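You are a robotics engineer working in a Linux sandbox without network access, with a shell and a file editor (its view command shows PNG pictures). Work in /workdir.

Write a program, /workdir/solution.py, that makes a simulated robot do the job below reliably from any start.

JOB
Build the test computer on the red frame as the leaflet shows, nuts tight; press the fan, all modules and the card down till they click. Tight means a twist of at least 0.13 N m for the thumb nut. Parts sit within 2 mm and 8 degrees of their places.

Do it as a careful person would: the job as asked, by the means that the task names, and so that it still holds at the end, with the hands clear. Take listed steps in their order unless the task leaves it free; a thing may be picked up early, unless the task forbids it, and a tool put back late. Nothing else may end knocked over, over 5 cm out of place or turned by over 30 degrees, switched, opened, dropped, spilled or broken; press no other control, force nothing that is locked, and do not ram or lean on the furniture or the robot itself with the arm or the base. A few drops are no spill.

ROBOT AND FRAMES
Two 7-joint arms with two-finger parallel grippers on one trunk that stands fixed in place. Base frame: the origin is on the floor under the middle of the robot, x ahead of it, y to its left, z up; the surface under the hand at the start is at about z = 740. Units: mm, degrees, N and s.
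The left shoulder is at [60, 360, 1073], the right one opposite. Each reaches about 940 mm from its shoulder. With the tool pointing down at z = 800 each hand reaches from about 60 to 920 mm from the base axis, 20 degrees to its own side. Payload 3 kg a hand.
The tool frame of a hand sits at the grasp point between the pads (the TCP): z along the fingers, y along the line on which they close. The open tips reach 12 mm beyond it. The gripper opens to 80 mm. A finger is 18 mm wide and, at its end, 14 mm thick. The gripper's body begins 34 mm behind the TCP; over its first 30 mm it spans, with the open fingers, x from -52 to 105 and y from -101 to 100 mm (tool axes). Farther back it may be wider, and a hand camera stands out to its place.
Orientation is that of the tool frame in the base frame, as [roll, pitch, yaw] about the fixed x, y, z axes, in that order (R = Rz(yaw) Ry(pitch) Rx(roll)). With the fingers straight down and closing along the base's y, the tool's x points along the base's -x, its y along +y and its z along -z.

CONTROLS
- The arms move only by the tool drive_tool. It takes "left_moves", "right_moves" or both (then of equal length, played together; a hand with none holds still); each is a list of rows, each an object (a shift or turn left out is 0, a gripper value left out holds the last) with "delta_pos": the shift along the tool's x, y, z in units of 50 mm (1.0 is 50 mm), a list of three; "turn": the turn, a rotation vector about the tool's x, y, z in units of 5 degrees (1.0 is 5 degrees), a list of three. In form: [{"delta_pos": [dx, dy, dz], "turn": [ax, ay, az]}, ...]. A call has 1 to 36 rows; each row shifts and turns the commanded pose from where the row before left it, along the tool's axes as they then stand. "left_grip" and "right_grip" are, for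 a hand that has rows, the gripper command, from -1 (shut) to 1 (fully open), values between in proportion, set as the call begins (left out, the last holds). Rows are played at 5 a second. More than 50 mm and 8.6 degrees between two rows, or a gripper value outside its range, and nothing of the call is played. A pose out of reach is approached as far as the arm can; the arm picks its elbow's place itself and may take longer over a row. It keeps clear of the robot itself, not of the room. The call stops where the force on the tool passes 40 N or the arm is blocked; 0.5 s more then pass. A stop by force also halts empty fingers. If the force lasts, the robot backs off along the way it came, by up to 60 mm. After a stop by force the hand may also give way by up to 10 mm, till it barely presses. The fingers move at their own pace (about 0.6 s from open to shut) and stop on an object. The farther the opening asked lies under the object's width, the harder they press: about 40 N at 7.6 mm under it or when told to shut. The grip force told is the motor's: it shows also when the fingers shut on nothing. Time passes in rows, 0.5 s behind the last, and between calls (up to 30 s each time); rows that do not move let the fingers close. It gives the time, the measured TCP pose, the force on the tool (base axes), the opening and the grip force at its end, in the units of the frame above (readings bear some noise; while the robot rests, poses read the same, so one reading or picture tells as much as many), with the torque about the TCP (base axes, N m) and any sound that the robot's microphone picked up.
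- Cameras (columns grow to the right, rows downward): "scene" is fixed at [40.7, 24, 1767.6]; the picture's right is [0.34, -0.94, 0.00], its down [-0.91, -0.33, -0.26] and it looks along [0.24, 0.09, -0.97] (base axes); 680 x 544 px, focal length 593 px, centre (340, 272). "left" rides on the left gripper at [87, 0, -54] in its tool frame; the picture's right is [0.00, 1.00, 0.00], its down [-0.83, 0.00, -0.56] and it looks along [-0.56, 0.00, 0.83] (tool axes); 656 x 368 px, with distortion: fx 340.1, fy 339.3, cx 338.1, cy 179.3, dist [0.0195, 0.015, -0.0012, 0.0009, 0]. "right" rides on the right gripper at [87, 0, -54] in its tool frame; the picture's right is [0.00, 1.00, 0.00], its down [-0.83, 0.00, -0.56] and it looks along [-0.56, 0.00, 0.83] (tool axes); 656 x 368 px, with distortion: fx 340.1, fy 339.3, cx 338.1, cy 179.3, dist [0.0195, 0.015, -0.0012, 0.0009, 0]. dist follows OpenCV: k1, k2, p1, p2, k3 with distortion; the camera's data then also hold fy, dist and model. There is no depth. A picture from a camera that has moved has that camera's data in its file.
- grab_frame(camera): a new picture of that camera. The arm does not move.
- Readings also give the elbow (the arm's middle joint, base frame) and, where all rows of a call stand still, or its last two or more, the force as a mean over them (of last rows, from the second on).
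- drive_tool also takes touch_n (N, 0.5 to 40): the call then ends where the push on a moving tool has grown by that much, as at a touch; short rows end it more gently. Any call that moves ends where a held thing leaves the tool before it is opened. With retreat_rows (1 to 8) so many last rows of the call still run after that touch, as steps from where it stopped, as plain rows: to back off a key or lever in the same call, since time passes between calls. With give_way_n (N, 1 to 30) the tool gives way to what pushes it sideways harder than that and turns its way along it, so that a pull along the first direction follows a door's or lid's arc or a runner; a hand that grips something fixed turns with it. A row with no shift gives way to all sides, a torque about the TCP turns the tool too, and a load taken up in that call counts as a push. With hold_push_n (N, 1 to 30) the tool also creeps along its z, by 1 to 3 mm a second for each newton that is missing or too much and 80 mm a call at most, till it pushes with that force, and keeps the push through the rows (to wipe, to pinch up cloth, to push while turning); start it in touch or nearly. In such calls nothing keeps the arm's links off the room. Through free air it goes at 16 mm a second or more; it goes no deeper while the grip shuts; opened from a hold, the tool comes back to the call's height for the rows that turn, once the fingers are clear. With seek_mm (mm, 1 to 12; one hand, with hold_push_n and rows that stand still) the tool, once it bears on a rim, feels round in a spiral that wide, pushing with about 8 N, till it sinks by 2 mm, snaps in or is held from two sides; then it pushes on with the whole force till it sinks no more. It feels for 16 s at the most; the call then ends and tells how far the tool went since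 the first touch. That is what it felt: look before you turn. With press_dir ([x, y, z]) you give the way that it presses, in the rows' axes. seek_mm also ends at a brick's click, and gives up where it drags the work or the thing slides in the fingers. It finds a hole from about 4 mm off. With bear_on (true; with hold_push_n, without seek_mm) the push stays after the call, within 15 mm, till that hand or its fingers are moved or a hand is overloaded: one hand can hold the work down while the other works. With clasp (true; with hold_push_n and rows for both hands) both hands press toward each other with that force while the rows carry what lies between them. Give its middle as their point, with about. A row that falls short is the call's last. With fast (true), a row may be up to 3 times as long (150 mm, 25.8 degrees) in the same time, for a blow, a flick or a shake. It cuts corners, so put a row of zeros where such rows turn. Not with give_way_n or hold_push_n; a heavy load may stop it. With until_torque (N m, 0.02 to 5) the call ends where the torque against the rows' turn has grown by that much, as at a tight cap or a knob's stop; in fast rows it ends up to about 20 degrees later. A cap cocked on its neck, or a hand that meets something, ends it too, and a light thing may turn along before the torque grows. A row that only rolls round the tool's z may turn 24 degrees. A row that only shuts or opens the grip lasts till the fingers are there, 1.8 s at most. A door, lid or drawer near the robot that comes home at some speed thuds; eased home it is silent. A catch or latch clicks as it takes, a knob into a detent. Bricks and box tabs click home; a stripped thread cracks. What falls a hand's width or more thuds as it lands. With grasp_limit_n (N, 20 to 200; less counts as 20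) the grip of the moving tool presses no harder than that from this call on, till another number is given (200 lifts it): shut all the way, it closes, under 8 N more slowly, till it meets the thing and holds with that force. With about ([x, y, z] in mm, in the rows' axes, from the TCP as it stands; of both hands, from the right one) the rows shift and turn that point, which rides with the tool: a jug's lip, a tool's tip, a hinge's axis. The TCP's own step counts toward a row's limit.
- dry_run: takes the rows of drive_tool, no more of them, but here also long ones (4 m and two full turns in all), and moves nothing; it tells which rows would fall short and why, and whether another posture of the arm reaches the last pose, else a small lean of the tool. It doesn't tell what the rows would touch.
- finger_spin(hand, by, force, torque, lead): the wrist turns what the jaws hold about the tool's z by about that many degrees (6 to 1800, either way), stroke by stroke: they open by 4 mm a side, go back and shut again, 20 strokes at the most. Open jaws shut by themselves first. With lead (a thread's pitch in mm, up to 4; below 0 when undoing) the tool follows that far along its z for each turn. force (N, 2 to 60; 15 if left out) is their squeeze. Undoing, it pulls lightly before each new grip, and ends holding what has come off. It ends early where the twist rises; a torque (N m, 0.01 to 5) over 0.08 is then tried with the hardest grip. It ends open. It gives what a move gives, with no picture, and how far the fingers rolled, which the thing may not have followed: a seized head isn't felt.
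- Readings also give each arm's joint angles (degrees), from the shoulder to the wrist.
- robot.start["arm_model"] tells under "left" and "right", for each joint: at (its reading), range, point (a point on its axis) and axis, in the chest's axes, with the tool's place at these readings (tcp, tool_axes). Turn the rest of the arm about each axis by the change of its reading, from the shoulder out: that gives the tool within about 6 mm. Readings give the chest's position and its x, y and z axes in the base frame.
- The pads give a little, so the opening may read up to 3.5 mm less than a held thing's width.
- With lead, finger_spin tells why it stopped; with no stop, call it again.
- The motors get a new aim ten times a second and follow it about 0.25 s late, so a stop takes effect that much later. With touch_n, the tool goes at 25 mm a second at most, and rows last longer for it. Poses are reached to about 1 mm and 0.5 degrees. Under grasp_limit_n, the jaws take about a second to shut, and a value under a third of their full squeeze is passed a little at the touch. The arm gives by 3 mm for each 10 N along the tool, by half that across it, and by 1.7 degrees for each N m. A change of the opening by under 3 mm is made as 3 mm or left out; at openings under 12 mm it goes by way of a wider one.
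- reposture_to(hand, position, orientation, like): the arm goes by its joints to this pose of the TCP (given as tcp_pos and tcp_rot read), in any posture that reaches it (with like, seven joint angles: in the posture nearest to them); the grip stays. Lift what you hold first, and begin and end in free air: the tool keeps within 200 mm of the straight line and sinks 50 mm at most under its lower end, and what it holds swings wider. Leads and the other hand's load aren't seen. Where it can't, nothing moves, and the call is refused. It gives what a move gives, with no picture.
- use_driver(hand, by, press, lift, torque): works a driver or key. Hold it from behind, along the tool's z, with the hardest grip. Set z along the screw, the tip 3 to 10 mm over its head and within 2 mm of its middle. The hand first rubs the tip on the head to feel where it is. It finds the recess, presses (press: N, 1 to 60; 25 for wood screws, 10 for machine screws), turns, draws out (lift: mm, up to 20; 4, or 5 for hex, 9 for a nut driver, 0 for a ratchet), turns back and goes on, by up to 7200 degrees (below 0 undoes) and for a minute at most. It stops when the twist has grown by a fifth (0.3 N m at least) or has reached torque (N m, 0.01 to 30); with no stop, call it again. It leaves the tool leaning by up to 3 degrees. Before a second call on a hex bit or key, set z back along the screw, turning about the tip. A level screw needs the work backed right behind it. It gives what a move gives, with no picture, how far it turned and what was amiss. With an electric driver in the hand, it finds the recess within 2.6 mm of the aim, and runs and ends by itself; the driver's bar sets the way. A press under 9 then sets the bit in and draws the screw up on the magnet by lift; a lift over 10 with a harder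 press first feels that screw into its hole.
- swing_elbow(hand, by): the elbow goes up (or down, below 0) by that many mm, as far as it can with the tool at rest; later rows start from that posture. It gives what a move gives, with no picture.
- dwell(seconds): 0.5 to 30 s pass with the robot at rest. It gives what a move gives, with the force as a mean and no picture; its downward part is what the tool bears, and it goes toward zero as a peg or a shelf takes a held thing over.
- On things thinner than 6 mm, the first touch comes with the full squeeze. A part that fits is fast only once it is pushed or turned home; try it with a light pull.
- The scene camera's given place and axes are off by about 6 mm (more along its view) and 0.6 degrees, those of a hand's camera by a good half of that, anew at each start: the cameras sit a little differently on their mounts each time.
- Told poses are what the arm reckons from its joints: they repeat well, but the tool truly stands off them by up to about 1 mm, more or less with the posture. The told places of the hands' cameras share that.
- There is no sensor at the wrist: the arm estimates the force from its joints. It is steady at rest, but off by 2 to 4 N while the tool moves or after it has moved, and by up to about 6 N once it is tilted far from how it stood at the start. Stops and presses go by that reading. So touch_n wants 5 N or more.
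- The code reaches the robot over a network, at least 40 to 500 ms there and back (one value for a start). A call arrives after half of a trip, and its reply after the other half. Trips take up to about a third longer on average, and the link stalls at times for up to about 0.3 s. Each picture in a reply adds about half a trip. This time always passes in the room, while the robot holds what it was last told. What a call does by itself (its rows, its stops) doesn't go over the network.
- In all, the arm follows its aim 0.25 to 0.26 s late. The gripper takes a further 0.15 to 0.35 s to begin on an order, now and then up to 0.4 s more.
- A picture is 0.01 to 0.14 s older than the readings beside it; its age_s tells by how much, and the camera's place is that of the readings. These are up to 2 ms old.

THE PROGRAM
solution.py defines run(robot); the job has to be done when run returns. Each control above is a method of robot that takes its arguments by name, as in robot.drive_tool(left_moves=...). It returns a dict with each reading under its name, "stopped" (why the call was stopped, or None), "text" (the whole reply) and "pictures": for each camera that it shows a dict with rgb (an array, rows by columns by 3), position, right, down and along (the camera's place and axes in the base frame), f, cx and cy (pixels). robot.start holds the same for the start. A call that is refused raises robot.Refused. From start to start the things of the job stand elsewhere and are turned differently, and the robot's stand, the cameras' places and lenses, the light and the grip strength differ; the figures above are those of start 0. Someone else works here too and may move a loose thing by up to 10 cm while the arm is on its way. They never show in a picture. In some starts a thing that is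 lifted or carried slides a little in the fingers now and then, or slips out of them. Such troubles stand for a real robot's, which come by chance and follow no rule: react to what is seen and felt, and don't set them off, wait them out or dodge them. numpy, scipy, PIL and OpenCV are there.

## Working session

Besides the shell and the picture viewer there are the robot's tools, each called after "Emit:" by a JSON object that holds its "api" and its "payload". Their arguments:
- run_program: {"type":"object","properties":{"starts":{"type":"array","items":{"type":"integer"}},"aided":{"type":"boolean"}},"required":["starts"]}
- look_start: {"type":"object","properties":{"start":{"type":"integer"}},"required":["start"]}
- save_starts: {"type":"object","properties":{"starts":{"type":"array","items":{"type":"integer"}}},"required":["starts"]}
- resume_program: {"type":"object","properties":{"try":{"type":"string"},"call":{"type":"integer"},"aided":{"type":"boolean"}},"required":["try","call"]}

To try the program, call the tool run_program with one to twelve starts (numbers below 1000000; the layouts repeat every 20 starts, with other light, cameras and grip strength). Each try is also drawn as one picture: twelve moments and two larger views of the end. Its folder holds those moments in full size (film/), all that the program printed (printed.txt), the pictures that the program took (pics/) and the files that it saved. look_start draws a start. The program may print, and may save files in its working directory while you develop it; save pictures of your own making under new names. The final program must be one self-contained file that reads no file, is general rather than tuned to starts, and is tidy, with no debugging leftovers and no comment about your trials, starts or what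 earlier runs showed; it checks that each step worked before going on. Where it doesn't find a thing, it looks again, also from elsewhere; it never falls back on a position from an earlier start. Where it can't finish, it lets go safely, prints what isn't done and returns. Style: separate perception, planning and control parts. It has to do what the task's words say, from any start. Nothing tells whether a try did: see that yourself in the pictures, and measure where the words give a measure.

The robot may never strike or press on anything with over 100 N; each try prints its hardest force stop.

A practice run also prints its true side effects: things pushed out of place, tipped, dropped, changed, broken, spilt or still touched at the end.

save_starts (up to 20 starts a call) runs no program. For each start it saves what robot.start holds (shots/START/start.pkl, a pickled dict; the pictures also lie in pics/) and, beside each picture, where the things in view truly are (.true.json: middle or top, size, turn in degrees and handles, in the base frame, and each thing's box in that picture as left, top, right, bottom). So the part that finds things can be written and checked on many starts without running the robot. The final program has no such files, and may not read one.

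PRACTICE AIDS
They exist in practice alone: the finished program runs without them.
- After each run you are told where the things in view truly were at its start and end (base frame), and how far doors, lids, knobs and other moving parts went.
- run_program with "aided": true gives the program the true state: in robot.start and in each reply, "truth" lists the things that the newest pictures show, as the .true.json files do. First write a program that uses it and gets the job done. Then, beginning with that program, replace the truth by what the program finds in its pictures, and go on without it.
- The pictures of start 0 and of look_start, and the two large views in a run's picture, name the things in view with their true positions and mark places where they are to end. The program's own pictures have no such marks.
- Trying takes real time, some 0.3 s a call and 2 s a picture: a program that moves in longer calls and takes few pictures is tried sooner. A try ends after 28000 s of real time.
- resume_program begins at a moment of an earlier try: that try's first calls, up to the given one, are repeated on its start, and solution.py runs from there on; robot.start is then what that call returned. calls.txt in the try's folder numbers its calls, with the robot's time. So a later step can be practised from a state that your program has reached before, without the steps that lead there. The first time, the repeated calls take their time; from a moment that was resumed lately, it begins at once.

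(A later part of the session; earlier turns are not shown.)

```bash
cd /workdir; cat src/26_kinds* src/25_parts*; cat dev/hooks.py; cat dev/mk dev/build.sh dev/seg.sh
```

```text
X, Y, Z = np.eye(3)
SHUT = 0.4  # the opening of fingers with nothing between them is less than this


class Pinch:
    """A way to hold a part: a point between the pads, depth mm ahead of the TCP, and the line across them.

    lean is the most that the fingers may lean from the part's z while it is put in (below 0: not for that).
    leeway is how far along each of the part's axes the pads may lie off the point where they must.
    low: the fingertips go down till they touch what the part lies on.  square: they must stand square to the part.
    """

    def __init__(self, point, across, width, depth, lean=30.0, cost=0.0, leeway=(0, 0, 0), low=False, square=False):
        self.pose = frame_from(across, Y if across[2] else -Z, point)
        self.width, self.depth, self.lean, self.cost, self.leeway = width, depth, lean, cost, leeway
        self.low, self.square = low, square

    def feels_right(self, gap):
        """Whether the fingers' opening suits the pinch, as the pads give a little."""
        return -3.6 < gap - self.width < 1.5 and (gap > SHUT or self.width < 2)


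def all_round(width, depth, leeway, asides=(0,)):
    return [Pinch(aside * turn("z", yaw)[:3, 0], turn("z", yaw)[:3, 1], width, depth, 10 if aside else 25,
                  0.6 * (yaw % 30 > 0) + 1.5 * abs(aside), (0, 0, leeway))
            for yaw in range(0, 180, 15) for aside in asides]


def tipped(axis, period, *angles):
    return [(turn(axis, angle), period) for angle in angles]


def yaws(step):
    return [turn("z", yaw) for yaw in range(0, 360, step)]


def cell_spin(angle):
    return shift(z=10) @ turn("y", angle) @ shift(z=-10)


class Kind:
    """A sort of part: how it shows in a picture, how it can stand or lie, and how it can be held.

    cue and spot: what marks it out from above, and the radius of that mark.
    stances: the turns in which it can rest, each with the yaw after which it looks the same again.
    alike: the turns after which it fits its place as before.  stands: its poses in the mat's holders.
    thin: it stands upright only in a slot.
    """

    def __init__(self, name, shape, cue, spot, stances, pinches, alike=(np.eye(4),), stands=(), thin=False):
        self.name, self.shape, self.cue, self.spot = name, shape, cue, spot
        self.stances, self.pinches, self.alike, self.stands, self.thin = stances, pinches, alike, stands, thin
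        self.round = stances[0][1] == 0
        self.along = np.eye(3)[np.diff(shape.bounds, axis=0)[0, :2].argmax()]  # the longer of its level axes
        self.cloud = shape.surface(max(shape.radius / 12, 2.0))

    def orientations(self):
        step = float(np.clip(np.degrees(6 / self.shape.radius), 9, 30))
        return [turn("z", yaw) @ stance for stance, period in self.stances
                for yaw in np.linspace(0, period, max(int(period / step), 1), endpoint=False)]


SPACERS = Kind("spacer", SPACER, "bright", 6, tipped("y", 0, 0) + tipped("y", 180, 90),
               all_round(12, 8.5, 5, (0, 3, -3)) + [Pinch((0, 0, 0), Z, 12, 8.5, -1, 1, (5, 5, 0))], yaws(30))
NUTS = Kind("thumb nut", NUT, "gold", 10, tipped("y", 0, 0, 180) + tipped("y", 360, 45, 90), all_round(20, 10, 2),
            yaws(30))
BOARDS = Kind("board", BOARD, "blue", 80, tipped("y", 360, 0), [Pinch((-10, 9, 3.5), X, 42.5, 10, 16)])
PROCESSORS = Kind("processor", PROCESSOR, "green", 22, tipped("y", 90, 0),
                  [Pinch((0, 0, 0.9), Y, 38, 10, low=True), Pinch((0, 0, 3.2), Y, 31.4, 10.9, 10, 7),
                   Pinch((0, 0, 0.9), X, 38, 10, -1, low=True)],
                  stands=[shift(-282, -135, -3) @ turn("z", 5)])
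CELLS = Kind("clock cell", CELL, "bright", 8, tipped("x", 180, 0) + tipped("x", 0, 90),
             [*[Pinch((x, 0, 16.5), Y, 3.2, 8, 46, abs(x) / 4) for x in (0, 4, -4)], Pinch((0, 0, 19), Y, 3.2, 8, 4, 3),
              Pinch((0, 0, 3), X, 20, 9.5, -1, low=True, square=True)],
             [cell_spin(angle) for angle in range(-45, 46, 15)],
             [shift(353, -10, -10) @ turn("z", 90)], thin=True)
SINKS = Kind("heat sink", SINK, "ribbed", 25, tipped("y", 180, 0), [Pinch((0, 0, 21), Y, 50, 8)], yaws(180))
FANS = Kind("fan", FAN, "hub", 8, tipped("y", 90, 0), [Pinch((0, 0, 7.5), across, 50, 7.5, 16) for across in (X, Y)],
            yaws(90))
MEMORIES = Kind("memory module", MEMORY, "green", 25, tipped("x", 180, 0) + tipped("x", 360, 90),
                [*[Pinch((x, 0, 28), Y, 5.6, 10, 8, abs(x) / 12) for x in (0, 24, -24, 42, -42)],
                 *[Pinch((x, 0, 15.7), Z, 31.5, 8.4, -1, low=True) for x in (-48, 48, -24, 24)]],
                stands=[shift(x, 35, -10) @ turn("z", 90) for x in (208, 254)], thin=True)
DRIVES = Kind("drive", DRIVE, "dark", 40, tipped("y", 180, 0, 90),
              [Pinch((0, 0, 60), X, 7, 4), *[Pinch((0, y, 60), X, 7, 4, 8, 3) for y in (35, -35)],
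               *[Pinch((0, y, 35), Z, 70, 9, -1, low=True) for y in (-35, 35, -15, 15)]],
              stands=[shift(310, 40, -10)], thin=True)
POWERS = Kind("power module", POWER, "gold", 20, tipped("x", 180, 0) + tipped("x", 360, 90),
              [Pinch((0, 0, 28), Y, 10.8, 8, 16), Pinch((0, 0, 13), X, 52, 8, -1)],
              stands=[shift(266, -153, -10)], thin=True)
CARDS = Kind("card", CARD, "red", 32, tipped("x", 360, 0, 90, -90),
             [Pinch((-5, 0, 45), Y, 1.6, 6, 8), Pinch((14, 0, 45), Y, 1.6, 6, 8, 1), Pinch((28, 0, 45), Y, 1.6, 6, 8, 2),
              *[Pinch((-32, y, 45.3), X, 20, 9, -1) for y in (-4.7, 4.7)],
              *[Pinch((-32, y, 40), Z, 16, 9, -1) for y in (-4.7, 4.7)]],
             stands=[shift(253, -87, -10) @ turn("z", yaw) for yaw in (0, 180)], thin=True)

# What is in the kit, large parts first.
KIT = {BOARDS: 1, DRIVES: 1, MEMORIES: 2, CARDS: 1, POWERS: 1, SINKS: 1, FANS: 1, PROCESSORS: 1, CELLS: 1,
       NUTS: 4, SPACERS: 4}


class Part(Body):
    def __init__(self, kind, pose):
        super().__init__(kind.shape, pose)
        self.kind = kind
        self.score, self.shots = 1.0, []  # how sure it is that the part is there, and the near shots of it

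    @property
    def cloud(self):
        return apply(self.pose, self.kind.cloud)

    @property
    def tilt(self):
        return angle_between(self.pose[:3, 2], UP)

    @property
    def upturned(self):
        """The pose; a spacer, which is the same either way up, gets its z upward."""
        return self.pose @ turn("x", 180 * (self.kind is SPACERS and self.pose[2, 2] < 0))

    @property
    def face(self):
        """The normal of the part's broadest side."""
        return self.pose[:3, np.diff(self.shape.bounds, axis=0).argmin()]

    @property
    def slope(self):
        """How far the part is from lying on its broadest side."""
        return abs(wrapped(angle_between(self.face, UP), 180))


class Step:
    """One part of the leaflet: its seat on the frame (base None) or on another part, and how it is made fast.

    mouth is the height over the seat at which the part meets its studs, pins or slot.
    """

    def __init__(self, kind, base, seat, mouth, fastening=None):
        self.kind, self.base, self.seat, self.mouth, self.fastening = kind, base, seat, mouth, fastening


STEPS = [
    *[Step(SPACERS, None, shift(x, y, 6), 20) for x, y in HOLES],
    Step(BOARDS, None, shift(z=13.6), 8),
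    *[Step(NUTS, BOARDS, shift(x, y, 10), 7.8, "screw") for x, y in HOLES],
    Step(PROCESSORS, BOARDS, shift(-10, -6, 2.4), 3.3),
    Step(CELLS, BOARDS, shift(-24, -44), 7.4),
    Step(SINKS, BOARDS, shift(-10, -6, 7.4), 9.1),
    Step(FANS, SINKS, shift(z=24), 7, "click"),
    *[Step(MEMORIES, BOARDS, shift(0, y, 1.2), 6.1, "click") for y in (44, 64)],
    Step(DRIVES, None, shift(130), 16),
    Step(CARDS, BOARDS, shift(-15, -72, 0.7), 7.0, "click"),
    Step(POWERS, BOARDS, shift(52, -42, 1.8), 8.2, "click")]
# The parts, each in the axes that it has in the finished computer: x toward the drive's
# slot, y toward the memory modules, z up.
CORNERS = [(-1, 1), (1, 1), (-1, -1), (1, -1)]
HOLES = [(78.0 * i, 78.0 * j) for i, j in CORNERS]


def at_corners(half, solid):
    return [piece for i, j in CORNERS for piece in solid(half * i, half * j)]


# The frame's origin lies on its top, in the middle of the four studs.
FRAME = Shape(
    box((-96.65, 152.65), 94.65, (-4.5, 0), "red"),
    at_corners(78, lambda x, y: cylinder(x, y, 2, (0, 10.5), "hole", False) + cylinder(x, y, 1.8, (10.5, 20), "metal")),
    socket(130, 0, 7.4, 53.5, (0, 16), "black"))
SPACER = Shape(cylinder(0, 0, 6, 6, "white"), cylinder(0, 0, 2.1, 6.02, "hole"))
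NUT = Shape(cylinder(0, 0, 10, (-5, 5), "gold"), cylinder(0, 0, 5, (-10, -5), "gold"),
            cylinder(0, 0, 2.0, (-10.02, 5.02), "hole"))
BOARD = Shape(
    box(85, 85, (-1.6, 0), "blue"),
    at_corners(78, lambda x, y: cylinder(x, y, 4.7, (-0.1, 0.02), "ring") + cylinder(x, y, 2.3, (-0.1, 0.04), "hole")),
    box(68, around(64, 3.8), (0, 7.3), "gold"), box(68, around(44, 3.8), (0, 7.3), "gold"),
    box((-85, -63), (6, 32), (0, 26), "metal"), box((-85, -63), (-20, 4), (0, 22), "metal"),
    box((-85, -63), (-41, -23), (0, 28), "metal"),
    box(around(-10, 17), around(-6, 17), (0, 2.4), "white"),
    box((-31, -29), around(-6, 21.2), (0, 5.7), "black"), box((9, 11), around(-6, 21.2), (0, 5.7), "black"),
    [piece for x in ((-29, -22), (2, 9)) for y in ((-27.2, -25.2), (13.2, 15.2))
     for piece in box(x, y, (0, 5.7), "black", False)],
    cylinder(-42, -6, 1.6, (0, 16.5), "gold"), cylinder(22, -6, 1.6, (0, 16.5), "gold"),
    [piece for y in range(-18, 23, 10)
     for piece in cylinder(42, y, 3, (0, 7.2), "black", False) + cylinder(42, y, 2.9, (7.2, 7.4), "metal")],
    box((54, 74), (-8, 12), (0, 0.8), "black"), box((-50, -42), (22, 30), (0, 0.8), "black"),
    box((-55, -45), (-57, -47), (0, 0.8), "black"), box((4, 12), (-52, -44), (0, 0.8), "black"),
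    socket(-24, -44, 12.3, 3.8, (0, 7.4), "black"), socket(52, -42, 26, 6.1, (0, 10), "metal"),
    socket(-15, -72, 28, 3.4, (0, 7), "black"))
PROCESSOR = Shape(box(18.9, 18.9, (0, 1.6), "green"), box(15.7, 15.7, (1.6, 4.7), "metal"))
SINK = Shape(
    box(25, 25, (0, 24), "metal"), box(39, 7, (0, 2.7), "metal"),
    cylinder(-32, 0, 2.3, (-0.02, 2.72), "hole"), cylinder(32, 0, 2.3, (-0.02, 2.72), "hole"),
    at_corners(20, lambda x, y: cylinder(x, y, 1.6, (24, 31), "metal", False)))
FAN = Shape(box(25, 25, (0, 15), "black"), cylinder(0, 0, 7.5, (14, 15.02), "white"),
            at_corners(20, lambda x, y: cylinder(x, y, 1.9, (-0.02, 15.02), "hole")))
CELL = Shape([(np.array([[-10, -1.6, 0], [10, 1.6, 20]], float), 1, MATERIAL_NAMES.index("steel"), True)])
MEMORY = Shape(box(63, 2.8, (8, 31.5), "green"), box(66.5, 0.7, (0, 31), "green"), box(66.52, 0.72, (-0.02, 6), "gold"))
DRIVE = Shape(box(3.5, 50, (0, 70), "dark"), box(3.52, 42.5, (22.5, 49), "white"))
POWER = Shape(box(26, 0.8, (17.5, 40), "gold"), box(26, 5, (8, 17.5), "white"), box(23, 3.5, (0, 8), "white"),
              [piece for x in (-16, 0, 16) for piece in box(around(x, 5), 5.4, (22, 34.5), "black")])
CARD = Shape(box(42, 0.9, (7, 52), "red"), box(25, 0.9, (0, 7), "gold"),
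             box((-42, -22), 7, (32, 48), "metal"), box(7.8, 2, (20, 35.6), "black"))

# The work mat with what is fixed on it, in the axes of the frame as that stands on it at first.
MAT = Shape(box((-322, 378), (-190, 120), (-18, -10), "grey"), box(1500, 1500, (-80, -18), "hole", False))
HOLDERS = Shape(
    socket(208, 35, 6.3, 70, (-10, 5), "grey"), socket(254, 35, 6.3, 70, (-10, 5), "grey"),
    socket(310, 40, 6.8, 53.3, (-10, 5), "grey"), socket(353, -10, 4.7, 13.2, (-10, 0.7), "grey"),
    socket(253, -87, 45.3, 4.1, (-10, 6), "grey"), socket(266, -153, 29.2, 8.2, (-10, 5.4), "grey"),
    [piece for x in (-180, -280) for piece in box(around(x, 3), (-38, 82), (-10, -3), "grey", False)],
    box(around(-282, 12), around(-135, 12), (-10, -3), "grey", False), cylinder(367, 110, 6, (-10, -7), "metal", False))
TABLE = np.array([(-520, -238), (438, 220)])  # the part of the table where things may lie
FRAME_TOP = 758.0  # the frame on the mat on the table

# The room behind the mat in which the leaflet leans, and that round an arm's column and shoulder.
LEAFLET = Shape(box((-310, 400), (0, 400), (-20, 340), "hole", False))
LEAFLET_POSE = shift(0, 152, -18) @ turn("x", -36.4)
COLUMN = Shape(*[cylinder(0, 0, radius, z, "white") for radius, z in ((104, (-350, -225)), (88, (-225, -75)), (130, 75))])
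# ---- dev hooks (not in the final program) ----
import pickle,time,traceback,os
from PIL import Image
LOG=open('log.txt','w');G=dict(calls=0,n=0,t0=time.time(),depth=0)
np.set_printoptions(precision=1,suppress=True,linewidth=200)
def log(*a): print('%4d %4.0f'%(G['calls'],G['R']['clock']),' '*G['depth'],*a,file=LOG,flush=True)
NAMES={'nylon spacer':SPACERS,'thumb nut':NUTS,'blue main board':BOARDS,'processor':PROCESSORS,'alloy heat sink':SINKS,'test drive':DRIVES,'clock cell':CELLS,'cooler fan':FANS,'green memory module':MEMORIES,'power module':POWERS,'network card':CARDS}
def truth(part):
    t=[x for x in G['R'].get('truth') or [] if NAMES.get(x['name']) is getattr(part,'kind',0)]
    if not t: return ''
    t=min(t,key=lambda x:np.linalg.norm(np.array(x['centre'])-part.middle));return 'TRUE%s t%s y%s'%(np.array(t['centre'])-part.middle,t['tilt'],t['yaw'])
def draw(shot,bodies,others=(),zoom=(480,320),pad=25):
    T=[Trace(shot,b,list(others)+list(bodies)+shot.riders) for b in bodies]
    px=np.concatenate([shot.project(apply(t.body.pose,t.local)) for t in T])
    if len(px): lo=np.maximum(px.min(0)-pad,0).astype(int);hi=np.minimum(px.max(0)+pad,shot.size).astype(int)
    else: lo,hi=np.zeros(2,int),shot.size
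    zoom=min(zoom[0]/(hi-lo)[0],zoom[1]/(hi-lo)[1])
    im=(np.clip(shot.raw*shot.lens.balance,0,1)**0.75*255).astype('uint8')[lo[1]:hi[1],lo[0]:hi[0]]
    im=cv2.resize(im,None,fx=zoom,fy=zoom,interpolation=cv2.INTER_CUBIC)
    for t in T:
        if not len(t.local): continue
        t.search(2);e=t.errors()[0];p=(shot.project(apply(t.body.pose,t.local))-lo+0.5)*zoom-0.5
        for q,ee,w,wo in zip(p,e,t.weight,t.worth):
            cv2.circle(im,(int(round(q[0])),int(round(q[1]))),1,(0,255,0) if abs(ee)<1 and w>0.3*wo else (255,0,255),-1 if wo>0.5 else 1)
    return im
def show(tag,shot,bodies,others=(),**k):
    Image.fromarray(draw(shot,bodies,others,**k)).save('d%04d_%s.jpg'%(G['calls'],tag.replace(' ','')),quality=88)
def nm(b): return b.kind.name.split()[-1] if hasattr(b,'kind') else 'frame'
class Count:
    def __init__(s,r,start): s.r=r;s.start=start;s.Refused=r.Refused
    def __getattr__(s,n):
        def f(**k):
            G['calls']+=1
            try: r=getattr(s.r,n)(**k)
            except s.r.Refused as e: log('REFUSED',n,str(e)[:150]);raise
            ex=[l for l in r['text'].split('\n') if not l.startswith(('clock','left_','right_','chest','left joints','right joints','truth','stops so far')) and 'by as much as was asked' not in l and n!='grab_frame']
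            G['R'].update(r)
            if ex: log('!',n,[l[:130] for l in ex])
            return r
        return f
def around_(owner,name):
    def deco(h):
        f=owner[name] if isinstance(owner,dict) else getattr(owner,name)
        static=not isinstance(owner,dict) and isinstance(owner.__dict__[name],staticmethod)
        w=lambda *a,**k:h(f,*a,**k)
        if isinstance(owner,dict): owner[name]=w
        else: setattr(owner,name,staticmethod(w) if static else w)
    return deco
GL=globals()
@around_(GL,'calibrate')
def _(f,lens,shots,level):
    r=f(lens,shots,level);log('calib %.2f %.2f'%r,difference(lens.offset,np.eye(4)),level.pose[:3,3],'%.2f'%bearing(level.pose[:3,0]),len(shots));return r
@around_(GL,'take_stock')
def _(f,shots,scene,held,wanted=None):
    dump('stock%04d'%G['calls'],(shots,scene,held));old=list(scene.loose);f(shots,scene,held,wanted)
    log('stock -',[nm(p) for p in old if p not in scene.loose],'+',' '.join('%s(%d,%d t%d s%d)'%(nm(p),*p.middle[:2],p.tilt,p.score*100) for p in scene.loose if p not in old),'n',len(scene.loose)+len(scene.built)+len(held))
@around_(GL,'relocate')
def _(f,part,shot,scene,anew=True):
    if DUMP: dump('reloc%04d'%G['calls'],(part,shot,scene,anew))
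    p=part.pose;r=f(part,shot,scene,anew);log('reloc' if part.pose is not p else 'reloc HIDDEN',nm(part),'%.2f'%seen_in(shot,part,scene.bodies),difference(part.pose,p),'t%d'%part.tilt,truth(part));show('r_'+nm(part),shot,[part],scene.bodies);return r
@around_(GL,'refit_held')
def _(f,held,shot):
    if DUMP: dump('held%04d'%G['calls'],(held,shot))
    p=held.pose;r=f(held,shot);h=shot;log('held %.2f'%seen_in(h,held,[]),difference(held.pose,p),held.pose[:3,3],'ends %s'%ends_show(held,h) if edge_on(held) else '');show('h_'+nm(held),h,[held]);return r
@around_(GL,'seek_held')
def _(f,held,shot,gain):
    if DUMP: dump('seek%04d'%G['calls'],(held,shot))
    p=held.pose;f(held,shot,gain);log('SEEK %.2f'%seen_in(shot,held,[]),gain,difference(held.pose,p))
    if gain==0: show('x_'+nm(held),shot,[held],pad=60)
@around_(Handler,'examine')
def _(f,s,arm):
    log('EXAMINE firm',arm.firm);r=f(s,arm);log('examined',r,arm.firm,arm.examined);return r
@around_(GL,'refit_base')
def _(f,base,shots,scene):
    if DUMP: dump('base%04d'%G['calls'],(base,shots,scene))
    p=base.pose;r=f(base,shots,scene);d=difference(base.pose,p);log('base',nm(base),'%.2f'%seen_in(shots[-1],base,scene.bodies),d[[0,1,2,5]],'total',difference(scene.frame.pose,scene.mat.pose)[[0,1,2,5]]);show('b_'+nm(base),shots[-1],[base],scene.bodies,zoom=(800,450));return r
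@around_(GL,'sits')
def _(f,part,shot,scene):
    if DUMP: dump('seat%04d'%G['calls'],(part,shot,scene))
    r=f(part,shot,scene);p=Part(part.kind,part.pose);o=[b for b in scene.bodies if b is not part];s=fit(p,[shot],np.array([0.8,0.8,2.5,2,2,2]),o,(6,4,2));log('sits',r,'%.2f'%s,p.middle-part.middle,'t%.1f'%p.tilt,truth(part));show('s_'+nm(p),shot,[p],o);return r
@around_(Handler,'take')
def _(f,s,part,plan):
    t=part.pose@plan.grip.pose;log('take',nm(part),part.middle,'t%d'%part.tilt,plan.arm.side,'cost %.1f lean %d open %d'%(plan.cost,lean_of(t),plan.opening),'rest'*(plan.rest is not None),'handover'*(plan.meeting is not None));return f(s,part,plan)
@around_(Handler,'close_on')
def _(f,s,arm,part,grip):
    try: return f(s,arm,part,grip)
    finally: log('closed gap',G.get('shut'),difference(arm.pose,part.pose@grip.pose)[:3],'F',arm.reading('force'))
def off(s,arm,step,p):
    q=p@arm.held.pose;m=step.kind.shape.bounds.mean(0)*(1,1,0);d=min((difference(q@shift(*m),s.scene.seat(step)@a@shift(*m)) for a in step.kind.alike),key=lambda d:np.linalg.norm(d[3:]))
    return '(%.1f %.1f|%.1f %.1f %.2f)'%tuple(d[[0,1,3,4,5]])
def state(arm):
    s,step=G['b'].fitter,G['step']
    return ('left %.1f '%s.left_to_go(arm,step)+off(s,arm,step,arm.pose) if arm.held else str(difference(arm.pose,G.get('goal',np.eye(4)))))+' F%s gap %.1f'%(arm.reading('force'),arm.gap)
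for n_ in ('touch_down','bear'):
    @around_(Arm,n_)
    def _(f,arm,*a,n_=n_):
        c=G['calls'];b=state(arm);f(arm,*a)
        if G['calls']>c: log(n_,G['calls']-c,*([b.split('F')[0],'->'] if n_=='touch_down' else []),state(arm))
@around_(Fitter,'entered')
def _(f,s,arm,step,goal):
    r=f(s,arm,step,goal)
    if G.get('seek'): log('after seek',r,state(arm))
    G['seek']=False;return r
@around_(Arm,'drive')
def _(f,arm,rows,gap=None,**k):
    r=f(arm,rows,gap,**k);G['seek']='seek_mm' in k
    if 'until_torque' in k: log('stroke',r,state(arm),arm.reading('ft_torque').tolist())
    return r
@around_(Arm,'set_gap')
def _(f,arm,gap):
    f(arm,gap)
    if gap==0: G['shut']=arm.gap
@around_(Planner,'pressing')
def _(f,s,arm,part):
    G['goal']=f(s,arm,part);return G['goal']
@around_(Fitter,'screw')
def _(f,s,arm,step):
    if SCREW: return f(s,arm,step)
    return True
@around_(Fitter,'secure')
def _(f,s,step):
    p=s.placed;f(s,step)
    if step.fastening: sits(p,s.arm.look(),s.scene)
    if not SCREW and step.kind is NUTS: p.pose=raised(s.scene.seat(step),4.4)
@around_(Builder,'advance')
def _(f,s,step,attempt):
    try: return f(s,step,attempt)
    except Trouble as t: log('TROUBLE',type(t).__name__,t);raise
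@around_(Builder,'recover')
def _(f,s,t):
    try: return f(s,t)
    except Trouble as t: log('TROUBLE in recovery',t);raise
class P(pickle.Pickler):
    def persistent_id(s,o):
        if isinstance(o,(Kind,Shape,Pinch)):
            return IDS.get(id(o))
    def reducer_override(s,o):
        if isinstance(o,Shot):
            d=dict(o.__dict__);d['raw']=(d['raw']*255+.5).astype('uint8') if d['raw'].dtype!=np.uint8 else d['raw'];return (dict,(dict(d,_cls='Shot'),))
        if isinstance(o,(Body,Lens,Scene,Shape)): return (dict,(dict(o.__dict__,_cls=type(o).__name__),))
        return NotImplemented
OBJ={k:v for k,v in GL.items() if isinstance(v,(Kind,Shape))};IDS={id(v):k for k,v in OBJ.items()}
def dump(name,o):
    import gzip
    with gzip.open(name+'.pk','wb',1) as f: P(f).dump(o)
def load(path):
    import gzip
    u=pickle.Unpickler.__new__(type('U',(pickle.Unpickler,),{'persistent_load':lambda s,k:OBJ[k]}));u.__init__(gzip.open(path));memo={}
    def fix(o):
        if id(o) in memo: return memo[id(o)][0]
        if isinstance(o,dict) and '_cls' in o:
            n=object.__new__(GL[o['_cls']]);memo[id(o)]=n,o;n.__dict__.update({k:fix(v) for k,v in o.items() if k!='_cls'})
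            if isinstance(n,Shot): n.raw=n.raw.astype(np.float32)/255
            return n
        return type(o)(map(fix,o)) if isinstance(o,(list,tuple)) else o
    return fix(u.load())
@around_(Builder,'do')
def _(f,s,step):
    i=STEPS.index(step);G['step']=step
    if i<G.get('first',0) or i>LAST or i in SKIP: return
    for p in s.scene.loose: p.shots=[]
    dump('state%02d'%i,(i,G['calls'],s.scene,[(a.lens,a.mount,a.parked) for a in s.arms],[G['R'][k] for k in KEEP]))
    log('=== step',i,step.kind.name,'real %d'%(time.time()-G['t0']));G['depth']=1
    try: return f(s,step)
    finally: G['depth']=0
KEEP=['arm_model']
@around_(Surveyor,'survey')
def _(f,s):
    if not RESUME: return f(s)
    G['first'],G['calls'],sc,A,_=load(RESUME);s.scene.__dict__.update(sc.__dict__)
    for a,(l,m,p) in zip(s.arms,A): a.lens,a.mount,a.parked=l,m,p
def run(robot):
    st=dict(robot.start)
    if RESUME:
        st=pickle.load(open(os.path.dirname(RESUME)+'/start.pkl','rb'));pics=st['pictures'];st.update(robot.start);st['pictures']=pics
    pickle.dump(st,open('start.pkl','wb'));G['R']=dict(st)
    try:
        b=Builder(Count(robot,st));G['b']=b;b.build();log('END real %d'%(time.time()-G['t0']))
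    except Exception: log(traceback.format_exc());raise
#!/bin/bash
# mk [SCREW=0] [LAST=4] [SKIP=5,6] [RESUME=runs/x/stateNN.pk] [DUMP=0] [EXTRA=file]: builds solution.py with the dev hooks
cd /workdir; SCREW=1;LAST=99;SKIP=;RESUME=;DUMP=1;EXTRA=
for a in "$@"; do eval "$a"; done
[ -n "$RESUME" ] && RESUME=$(realpath $RESUME)
echo "SCREW=$SCREW;LAST=$LAST;SKIP=[$SKIP];RESUME='$RESUME';DUMP=$DUMP" > /tmp/flags.py
dev/build.sh solution.py /tmp/flags.py dev/hooks.py $EXTRA; python3 -m pyflakes solution.py 2>/dev/null | grep -i undefined; python3 -c "import ast;ast.parse(open('solution.py').read())"
#!/bin/bash
# build.sh out [extra files]: concatenates src
cd /workdir; out=$1; shift
python3 - "$out" "$@" <<'P'
import sys,glob
fs=sorted(glob.glob('src/*.py'))+sys.argv[2:]
open(sys.argv[1],'w').write('\n\n\n'.join(open(f).read().strip('\n') for f in fs)+'\n')
P
seg () 
{ 
    awk -v a=$2 -v b=$3 '$1>=a && $1<=b' $(ls -d runs/*_start$1 | tail -1)/log.txt | sed -E 's/^ *([0-9]+) +[0-9]+ +/\1 /; s/; the commanded pose is now.*//' | cut -c1-${4:-170}
}
```

```bash
cd /workdir; cat src/38_tracking* src/65_survey* src/70_handling*
```

```text
# ----------------------------------------------------------------------------
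# Perception, fourth part: following things from near by
# ----------------------------------------------------------------------------

def seen_in(shot, body, others):
    trace = Trace(shot, body, [*others, *shot.riders])
    trace.search(2)
    return agreement([trace])


def spun_like(part, pose):
    """The pose of a round part or of the cell, turned about its axis to be as near to another pose as can be."""
    if part.kind is CELLS:
        face = part.face * (1 if part.face @ pose[:3, 1] > 0 else -1)
        top = pose[:3, 2] if part.slope < 45 and abs(face @ pose[:3, 2]) < 0.7 else Z if part.slope >= 45 else X
        return frame_from(face, top - face * (face @ top), part.middle) @ shift(z=-10)
    axis = part.pose[:3, 2] * (-1 if part.kind is SPACERS and part.pose[:3, 2] @ pose[:3, 2] < 0 else 1)
    return frame_from(pose[:3, 1], axis, part.pose[:3, 3]) if abs(axis @ pose[:3, 1]) < 0.5 else part.pose


def refit_holders(shot, scene):
    """Corrects the pose of the holders, which show better than the thin parts in them, and so that of these."""
    standing = [(part, scene.stand_of(part)) for part in scene.loose if part.kind.thin]
    fit(scene.holders, [shot], np.array([3, 3, 0.4, 0.05, 0.05, 0.3]), scene.bodies, (14, 6, 3, 2))
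    for part, stand in standing:
        if stand is not None:
            part.pose = scene.holders.pose @ stand


def relocate(part, shot, scene, anew=True):
    """Corrects a loose part's pose from a near shot and its earlier ones, and tells whether that bears it out."""
    others, start, shots = [body for body in scene.bodies if body is not part], part.pose, [shot, *part.shots[:2]]
    if Trace(shot, part, [*others, *shot.riders]).worth.sum() < 10:
        return part.score > SURE
    if scene.stand_of(part) is not None and part.kind.thin:
        refit_holders(shot, scene)
        play = 0.3 if part.kind is CELLS else 1.5
        fit(part, [shot], np.array([play, play, 0.2, 1.5, 1.5, 1.5]), others, (5, 3, 2))
    elif scene.stand_of(part) is not None:
        fit(part, shots, np.array([3, 3, 0.4, 0.3, 0.3, 3]), others, (12, 5, 3, 2))
    elif not anew:
        fit(part, shots, np.array([2, 2, 2, 4, 4, 4]), others, (5, 3, 2))
    else:
        score, guess = best_guess([part], shots, others, 10)
        if part.kind.round or score < SURE:
            rival = best_guess(guesses_at(part.kind, part.middle, shot.eye, scene), shots, others, 10, 4)
            guess = rival[1] if rival[0] > score + 0.03 else guess
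        part.pose = guess.pose
    if level(part, scene):
        fit(part, shots, np.array([2, 2, 0.2, 0.1, 0.1, 6]), others, (4, 2, 2))
        level(part, scene)
    if part.kind.round or part.kind is CELLS and scene.stand_of(part) is None:
        part.pose = spun_like(part, start)
    part.shots = shots
    doubtful = anew and part.score < SURE
    return seen_in(shot, part, others) > ((SEEN if part.kind.thin else SURE - 0.08) if doubtful else SEEN / 2)


def pinched(pose, pinch):
    """The pose, in the tool's axes, into which the closing fingers push a part."""
    point, across = apply(pose, pinch.pose[:3, 3]), pose[:3, :3] @ pinch.pose[:3, 1]
    return shift(point[0], 0, point[2]) @ aligning(across, Y * np.sign(across[1])) @ shift(*-point) @ pose


def edge_on(held):
    """Whether the hand's own camera sees only the edge of a held part."""
    return held.kind.thin and abs(held.face[1]) > 0.9


def seek_held(held, shot, gain):
    """Follows a part that has slid or swung in the fingers, where that suits a shot better by this gain."""
    pivot = np.array([0, 0, 6.0])
    guesses = [Part(held.kind, shift(*pivot) @ turn("y", angle) @ shift(*-pivot) @ held.pose)
               for angle in range(-40, 41, 8)]
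    scores = [Trace(shot, guess, shot.riders).sweep(36) for guess in guesses]
    for i in np.argsort(scores)[-3:]:
        score = fit(guesses[i], [shot], np.array([6, 0.3, 4, 0.5, 8, 0.5]), reaches=(36, 8, 4, 2))
        if score > seen_in(shot, held, []) + gain:
            held.pose = guesses[i].pose


def refit_held(held, shot):
    """Corrects a held part's pose by a shot, both in the tool's axes, and tells whether the shot shows it."""
    if fit(held, [shot], np.array([1.2, 0.3, 0.6, 0.5, 2.5, 0.5]), reaches=(6, 3, 2)) < 0.45 and not edge_on(held):
        seek_held(held, shot, 0.08)
    return seen_in(shot, held, []) > SEEN - 0.05


def ends_show(held, shot):
    """Whether the short edges of a part that is seen edge on lie where they should; only they tell of a slide."""
    trace = Trace(shot, held, shot.riders)
    trace.search(2)
    short = np.abs(trace.normal[:, 1]) > 0.8
    return (trace.weight * np.exp(-trace.errors()[0] ** 2))[short].sum() > 0.2 * trace.worth[short].sum()


def refit_base(base, shots, scene):
    """Corrects the pose of the frame or of a part on it, and tells whether the last shot shows it."""
    start = base.pose
    if seen_in(shots[-1], base, scene.bodies) < 0.55:
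        others, best = [scene.holders, *scene.loose], (0, None)
        for reaches in ((12, 5, 3, 2), (40, 16, 8, 4, 2)):
            moved = Body(base.shape, start)
            score = fit(moved, shots[-1:], np.array([12, 12, 0.2, 0.1, 0.1, 4]), others, reaches)
            best = max(best, (score, moved.pose), key=lambda entry: entry[0])
        if best[0] > seen_in(shots[-1], base, others) + 0.1:
            base.pose, shots = best[1], shots[-1:]
            scene.move_computer(base.pose @ inverse(start), base)
    start = base.pose
    fit(base, shots, np.array([1.5, 1.5, 0.4, 0.1, 0.1, 0.7]), scene.bodies, (6, 3, 2))
    scene.move_computer(base.pose @ inverse(start), base)
    return seen_in(shots[-1], base, scene.bodies) > SEEN


def strayed(part, slides, leans=(0,)):
    """Where a part may be that has missed its seat: a thin one slides along its slot and leans in it."""
    along = part.kind.along
    return [Part(part.kind, part.pose @ shift(*slide * along) @ turn(lean * along))
            for slide, lean in (itertools.product(slides, leans) if part.kind.thin else [(0, 0)])]


def sits(part, shot, scene):
    """Whether a shot shows a part in its seat on the computer."""
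    found = refit_base(scene.frame if part.kind is BOARDS else scene.landmark, [shot], scene)
    across = abs(unit(apply(inverse(part.pose), shot.eye)) @ part.kind.along) < 0.4
    guesses = strayed(part, (0, 4, -4, 9, -9, 15, -15) if across else (0,))
    others = [body for body in scene.bodies if body is not part]
    scores = [fit(guess, [shot], np.array([0.8, 0.8, 2.5, 2, 2, 2]), others, (6, 4, 2)) - 0.03 * (i > 0)
              for i, guess in enumerate(guesses)]
    seen = guesses[int(np.argmax(scores))]
    off = (seen.pose - part.pose)[:3, 3]
    return (found and max(scores) > SEEN - 0.05 and np.linalg.norm(off[:2]) < 1.8 and -3.5 < off[2] < 2
            and seen.tilt < part.tilt + 7)


def take_back(part, shots, scene):
    """Counts a part that has missed its seat as loose again, where the shots show it."""
    scene.built.remove(part)
    if shots:
        score, found = best_guess(strayed(part, range(-24, 25, 6), (0, -10, 10)), shots, scene.bodies, 6, 4)
        if score > SURE - 0.05:
            scene.loose.append(found)


def take_stock(shots, scene, held, wanted=None):
    """Brings the loose parts up to date: those that the shots no longer show go, and missing ones are sought.

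    A wanted kind is sought first, also in what was taken for something else with some doubt.
    """
    for part in list(scene.loose):
        near = [shot for shot in best_shots(shots, part.middle, part.kind.spot) if shot.shows(part.cloud).mean() > 0.9]
        others = [body for body in scene.bodies if body is not part]
        if near and (part.score < SURE + 0.08 * bool(wanted) or evidence(part, near, others) < SEEN - 0.08):
            scene.loose.remove(part)
    view = TopView(shots, scene)
    for kind in sorted(KIT, key=lambda kind: kind is not wanted):
        if scene.missing(kind, held) > 0:
            scene.loose += find_parts(kind, scene.missing(kind, held), shots, view, scene)
# ----------------------------------------------------------------------------
# Control, second part: looking round
# ----------------------------------------------------------------------------

class Surveyor:
    def __init__(self, pilot):
        self.pilot, self.navigator = pilot, pilot.navigator
        self.scene, self.arms = self.navigator.scene, self.navigator.arms

    @property
    def held(self):
        return [arm.held for arm in self.arms if arm.held]

    def views(self, arm, *views):
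        """Shots of targets, each given with a distance and perhaps a pitch and a yaw, as far as the arm can take them."""
        shots = []
        for view in views:
            tool = self.navigator.viewpoint(arm, *view)
            if tool is not None:
                self.pilot.go(arm, tool, None if arm.held or arm.gap > WIDEST - 1 else WIDEST)
                shots.append(arm.look())
                if arm.held:
                    shots[-1].riders.append(Body(arm.held.shape, shots[-1].tool @ arm.held.pose))
        return shots

    def nearest_arm(self, point):
        return min(self.arms, key=lambda arm: np.linalg.norm(point - arm.kinematics.shoulder)
                   + 120 * arm.parked + 200 * bool(arm.held))

    def seek_frame(self, targets):
        """The frame and a shot of it from high up."""
        for target in targets:
            for shot in self.views(self.nearest_arm(target), (target, 460)):
                frame = find_frame(shot)
                if frame is not None:
                    return frame, shot
        raise Trouble("the red frame was not found")

    def mat_views(self, side, yaw=0):
        """Views that cover the left (-1) or the right (1) half of the mat and the table round it."""
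        return [(apply(self.scene.mat.pose, (28 + side * x, y, -10)), 330, 34, yaw)
                for x, y in ((0, -30 - 80 * side), (270, -115), (270, 45))]

    def survey(self):
        """Finds the frame, calibrates both hand cameras on it, and finds the parts."""
        frame, high = self.seek_frame(np.array([(x, y, 740.0) for x in (520, 400, 640) for y in (30, -150, 250)]))
        self.scene.lay_out(frame)
        shots = []
        for arm in sorted(self.arms, key=lambda arm: arm.parked):
            own = [high] if high.lens is arm.lens else []
            own += self.views(arm, (apply(frame.pose, (28, 0, 0)), 240, 10, 80 * arm.inward), *self.mat_views(arm.inward))
            balance_colours(arm.lens, own, self.scene.mat)
            if min(calibrate(arm.lens, own, frame)) < SEEN:
                raise Trouble(f"the {arm.side} camera could not be calibrated")
            shots += own
        self.scene.lay_out(frame)
        self.take_stock(shots)

    def take_stock(self, shots, wanted=None):
        if shots:
            take_stock(shots, self.scene, self.held, wanted)

    def look_round(self, point, distance):
        """Shots of a point from two sides."""
        arm = self.nearest_arm(point)
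        return self.views(arm, (point, distance), (point, distance, 20, 80 * arm.inward))

    def weakest(self, kind):
        """The loose part of a kind that is least sure to be there."""
        return min((part for part in self.scene.loose if part.kind is kind), key=lambda part: part.score, default=None)

    def sure_of(self, kind):
        weakest = self.weakest(kind)
        return self.scene.missing(kind, self.held) <= 0 and (weakest is None or weakest.score > SURE)

    def retrace(self, lost):
        """Seeks a lost part where it may have come to rest, and looks from near by at what only seems to be it."""
        self.scene.stray, kind = lost.part, lost.part.kind
        for point in lost.points:
            shots, checked = self.look_round(np.r_[point[:2], FRAME_TOP], 270), []
            self.take_stock(shots, kind)
            while len(checked) < 3 and self.scene.missing(kind, self.held) <= 0:
                part = self.weakest(kind)
                if part is None or part.score > SURE + 0.08:
                    return
                if any(np.linalg.norm(part.middle - place) < 25 for place in checked):
                    part.score += 0.1
                    break
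                checked.append(part.middle)
                shots += self.look_round(part.middle, 120 + kind.shape.radius)
                self.take_stock(shots, kind)
            if self.sure_of(kind):
                return
        if self.scene.missing(kind, self.held) > 0:
            self.search(kind, 0)

    def search(self, kind, yaw):
        """Looks over the whole table till there is no doubt about the parts of a kind."""
        shots = []
        for arm in sorted(self.arms, key=lambda arm: arm.parked):
            shots += self.views(arm, *self.mat_views(arm.inward, arm.inward * yaw))
            self.take_stock(shots, kind)
            if self.sure_of(kind):
                return

    def find_computer(self):
        """Finds the frame again when it is not where it was."""
        before = self.scene.frame.pose
        frame, _ = self.seek_frame([apply(before, (28 + x, 0, 0)) for x in (0, -80, 80)])
        self.scene.move_computer(frame.pose @ inverse(before), None)
# ----------------------------------------------------------------------------
# Control, third part: taking a part, setting it down and handing it over
# ----------------------------------------------------------------------------

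class Handler:
    def __init__(self, pilot, planner):
        self.pilot, self.planner, self.scene = pilot, planner, planner.scene

    def take(self, part, plan):
        """Picks a part up, unless a near look shows that the plan no longer suits it; tells whether it did."""
        arm, grip, expected = plan.arm, plan.grip, part.pose
        cost = self.planner.taking(arm, part, grip)[0]
        try:
            self.pilot.go(arm, backed(part.pose @ grip.pose, HOVER), plan.opening)
            self.confirm(part, arm.look(), True)
            if (np.linalg.norm(difference(part.pose, expected)) > 10
                    or self.planner.taking(arm, part, grip)[0] > cost + 2):
                return False
            self.approach(arm, part, backed(part.pose @ grip.pose, 14))
            self.confirm(part, arm.look(), False)
            self.close_on(arm, part, grip)
        except Trouble as trouble:
            self.planner.failed.append((arm, expected @ grip.pose))
            if isinstance(trouble, Lost):
                self.scene.loose.remove(part)
                self.scene.missed.append(trouble.part)
            raise
        self.scene.loose.remove(part)
        arm.move(raised(arm.pose, 22), stride=5, touch_n=25)
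        return True

    def confirm(self, part, shot, anew):
        before = Part(part.kind, part.pose)
        if not relocate(part, shot, self.scene, anew):
            raise Lost("is not where it was seen", before)
        part.score = max(part.score, SURE + 0.01)

    @staticmethod
    def approach(arm, part, tool):
        """Comes nearer to a part, feeling for anything in the way."""
        try:
            arm.move(tool, touch_n=10)
        except Trouble as trouble:
            if arm.short:
                raise
            arm.move(backed(arm.pose, 25))
            raise Lost("could not be come near", part) from trouble

    def close_on(self, arm, part, grip):
        """Comes the last bit, feeling for anything in the way, and shuts the fingers on a part."""
        goal, opening = part.pose @ grip.pose, arm.gap
        if np.linalg.norm(difference(backed(goal, 14), arm.pose)) > 1.5:
            self.approach(arm, part, backed(goal, 12))
        if arm.glide(goal, stride=3, touch_n=8):
            arm.settle(goal, 0.5)
            if grip.pinch.low and grip.lift:
                arm.glide(raised(goal, -grip.lift), stride=1, touch_n=6)
        elif np.linalg.norm(difference(goal, arm.pose)[:3]) < 2.5:
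            arm.glide(backed(arm.pose, 0.7))
        else:
            arm.move(backed(arm.pose, 25))
            raise Lost("has something in its way", part)
        part.shots = []
        arm.set_gap(0)
        if not grip.pinch.feels_right(arm.gap):
            arm.set_gap(opening)
            arm.move(backed(arm.pose, 25))
            raise Lost("was missed by the fingers", part)
        arm.held, arm.pinch = Part(part.kind, pinched(inverse(arm.pose) @ part.pose, grip.pinch)), grip.pinch
        arm.home, arm.idle = part.pose, arm.reading("force")
        arm.firm, arm.examined, arm.clicked = True, False, False

    @staticmethod
    def watch(arm):
        """A shot that shows the held part, whose pose in the hand is corrected by it."""
        shot, before = arm.look(), arm.held.cloud
        view = shot.seen_from(shot.tool)
        seen = refit_held(arm.held, view)
        if arm.gap < SHUT and not (seen and arm.pinch.feels_right(0)):
            arm.lose()
        arm.firm &= seen or arm.pinch.feels_right(arm.gap)
        if edge_on(arm.held) and arm.held.kind is not CELLS:
            arm.firm &= np.abs(arm.held.cloud - before).max() < 2 and (arm.examined or ends_show(arm.held, view))
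        shot.riders.append(Body(arm.held.shape, shot.tool @ arm.held.pose))
        return shot

    def examine(self, arm):
        """The other hand's camera looks at a part that is held edge on; tells whether that has cleared up a doubt."""
        if not edge_on(arm.held):
            return False
        other = next(other for other in self.planner.arms if other is not arm)
        before, firm = arm.held.cloud, arm.firm
        self.pilot.go(arm, placed(DOWN, (430, -50 * arm.inward, CARRYING_HEIGHT + 100)))
        self.pilot.travel(other, aimed(other, apply(arm.pose, arm.held.middle), 260, -34, 90 * other.inward))
        shot = other.look()
        shot.riders += hand_bodies(arm.pose, arm.gap)
        view = shot.seen_from(arm.pose)
        seek_held(arm.held, view, 0)
        seen = seen_in(view, arm.held, []) > SEEN - 0.05
        self.watch(arm)
        arm.firm, arm.examined = seen, np.abs(arm.held.cloud - before).max() < 2
        return seen and not (firm and arm.examined)

    def set_down(self, arm, rest):
        """Lets the held part go where it touches the mat in this pose."""
        self.pilot.go(arm, raised(rest @ arm.grip.pose, 25))
        self.watch(arm)
        if arm.glide(raised(rest @ arm.grip.pose, 8), stride=4, touch_n=8):
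            arm.touch_down(10, 6)
        arm.relieve()
        part = Part(arm.held.kind, arm.pose @ arm.held.pose)
        arm.let_go(arm.grip.openings[1])
        part.pose = settled(part, self.scene)
        self.scene.loose.append(part)
        arm.move(raised(arm.pose, 25), stride=10)

    def put_back(self, arm):
        """Sets the held part down where it came from, or else wherever it can be as it is held."""
        rest = self.planner.way_back(arm)
        if rest is None:
            raise Trouble(f"there is no place to set the {arm.held.kind.name} down")
        self.planner.failed.append((arm, arm.home @ arm.grip.pose))
        self.set_down(arm, rest)

    def hand_over(self, giver, meeting, second):
        """The other hand takes the held part in the air."""
        taker, grip = second.arm, second.grip
        self.pilot.go(giver, meeting @ giver.grip.pose)
        self.watch(giver)
        part, shots = Part(giver.held.kind, giver.pose @ giver.held.pose), []
        self.pilot.travel(taker, backed(part.pose @ grip.pose, 2 * HOVER), second.opening)
        for back, leeway in ((HOVER, 4), (14, 1.5)):
            taker.move(backed(part.pose @ grip.pose, back), touch_n=12)
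            shots.append(taker.look())
            if fit(part, shots, np.full(6, leeway), hand_bodies(giver.pose, giver.gap), (12, 5, 3, 2)) < SEEN - 0.1:
                taker.move(backed(taker.pose, 2 * HOVER - back))
                raise Trouble(f"the {part.kind.name} is not seen in the other hand")
        self.close_on(taker, part, grip)
        taker.home = self.scene.free_stand(part.kind)
        giver.let_go(giver.grip.openings[1])
        giver.move(backed(giver.pose, 20), stride=8)
        giver.move(backed(giver.pose, 2 * HOVER - 20))
        self.pilot.park(giver)
```

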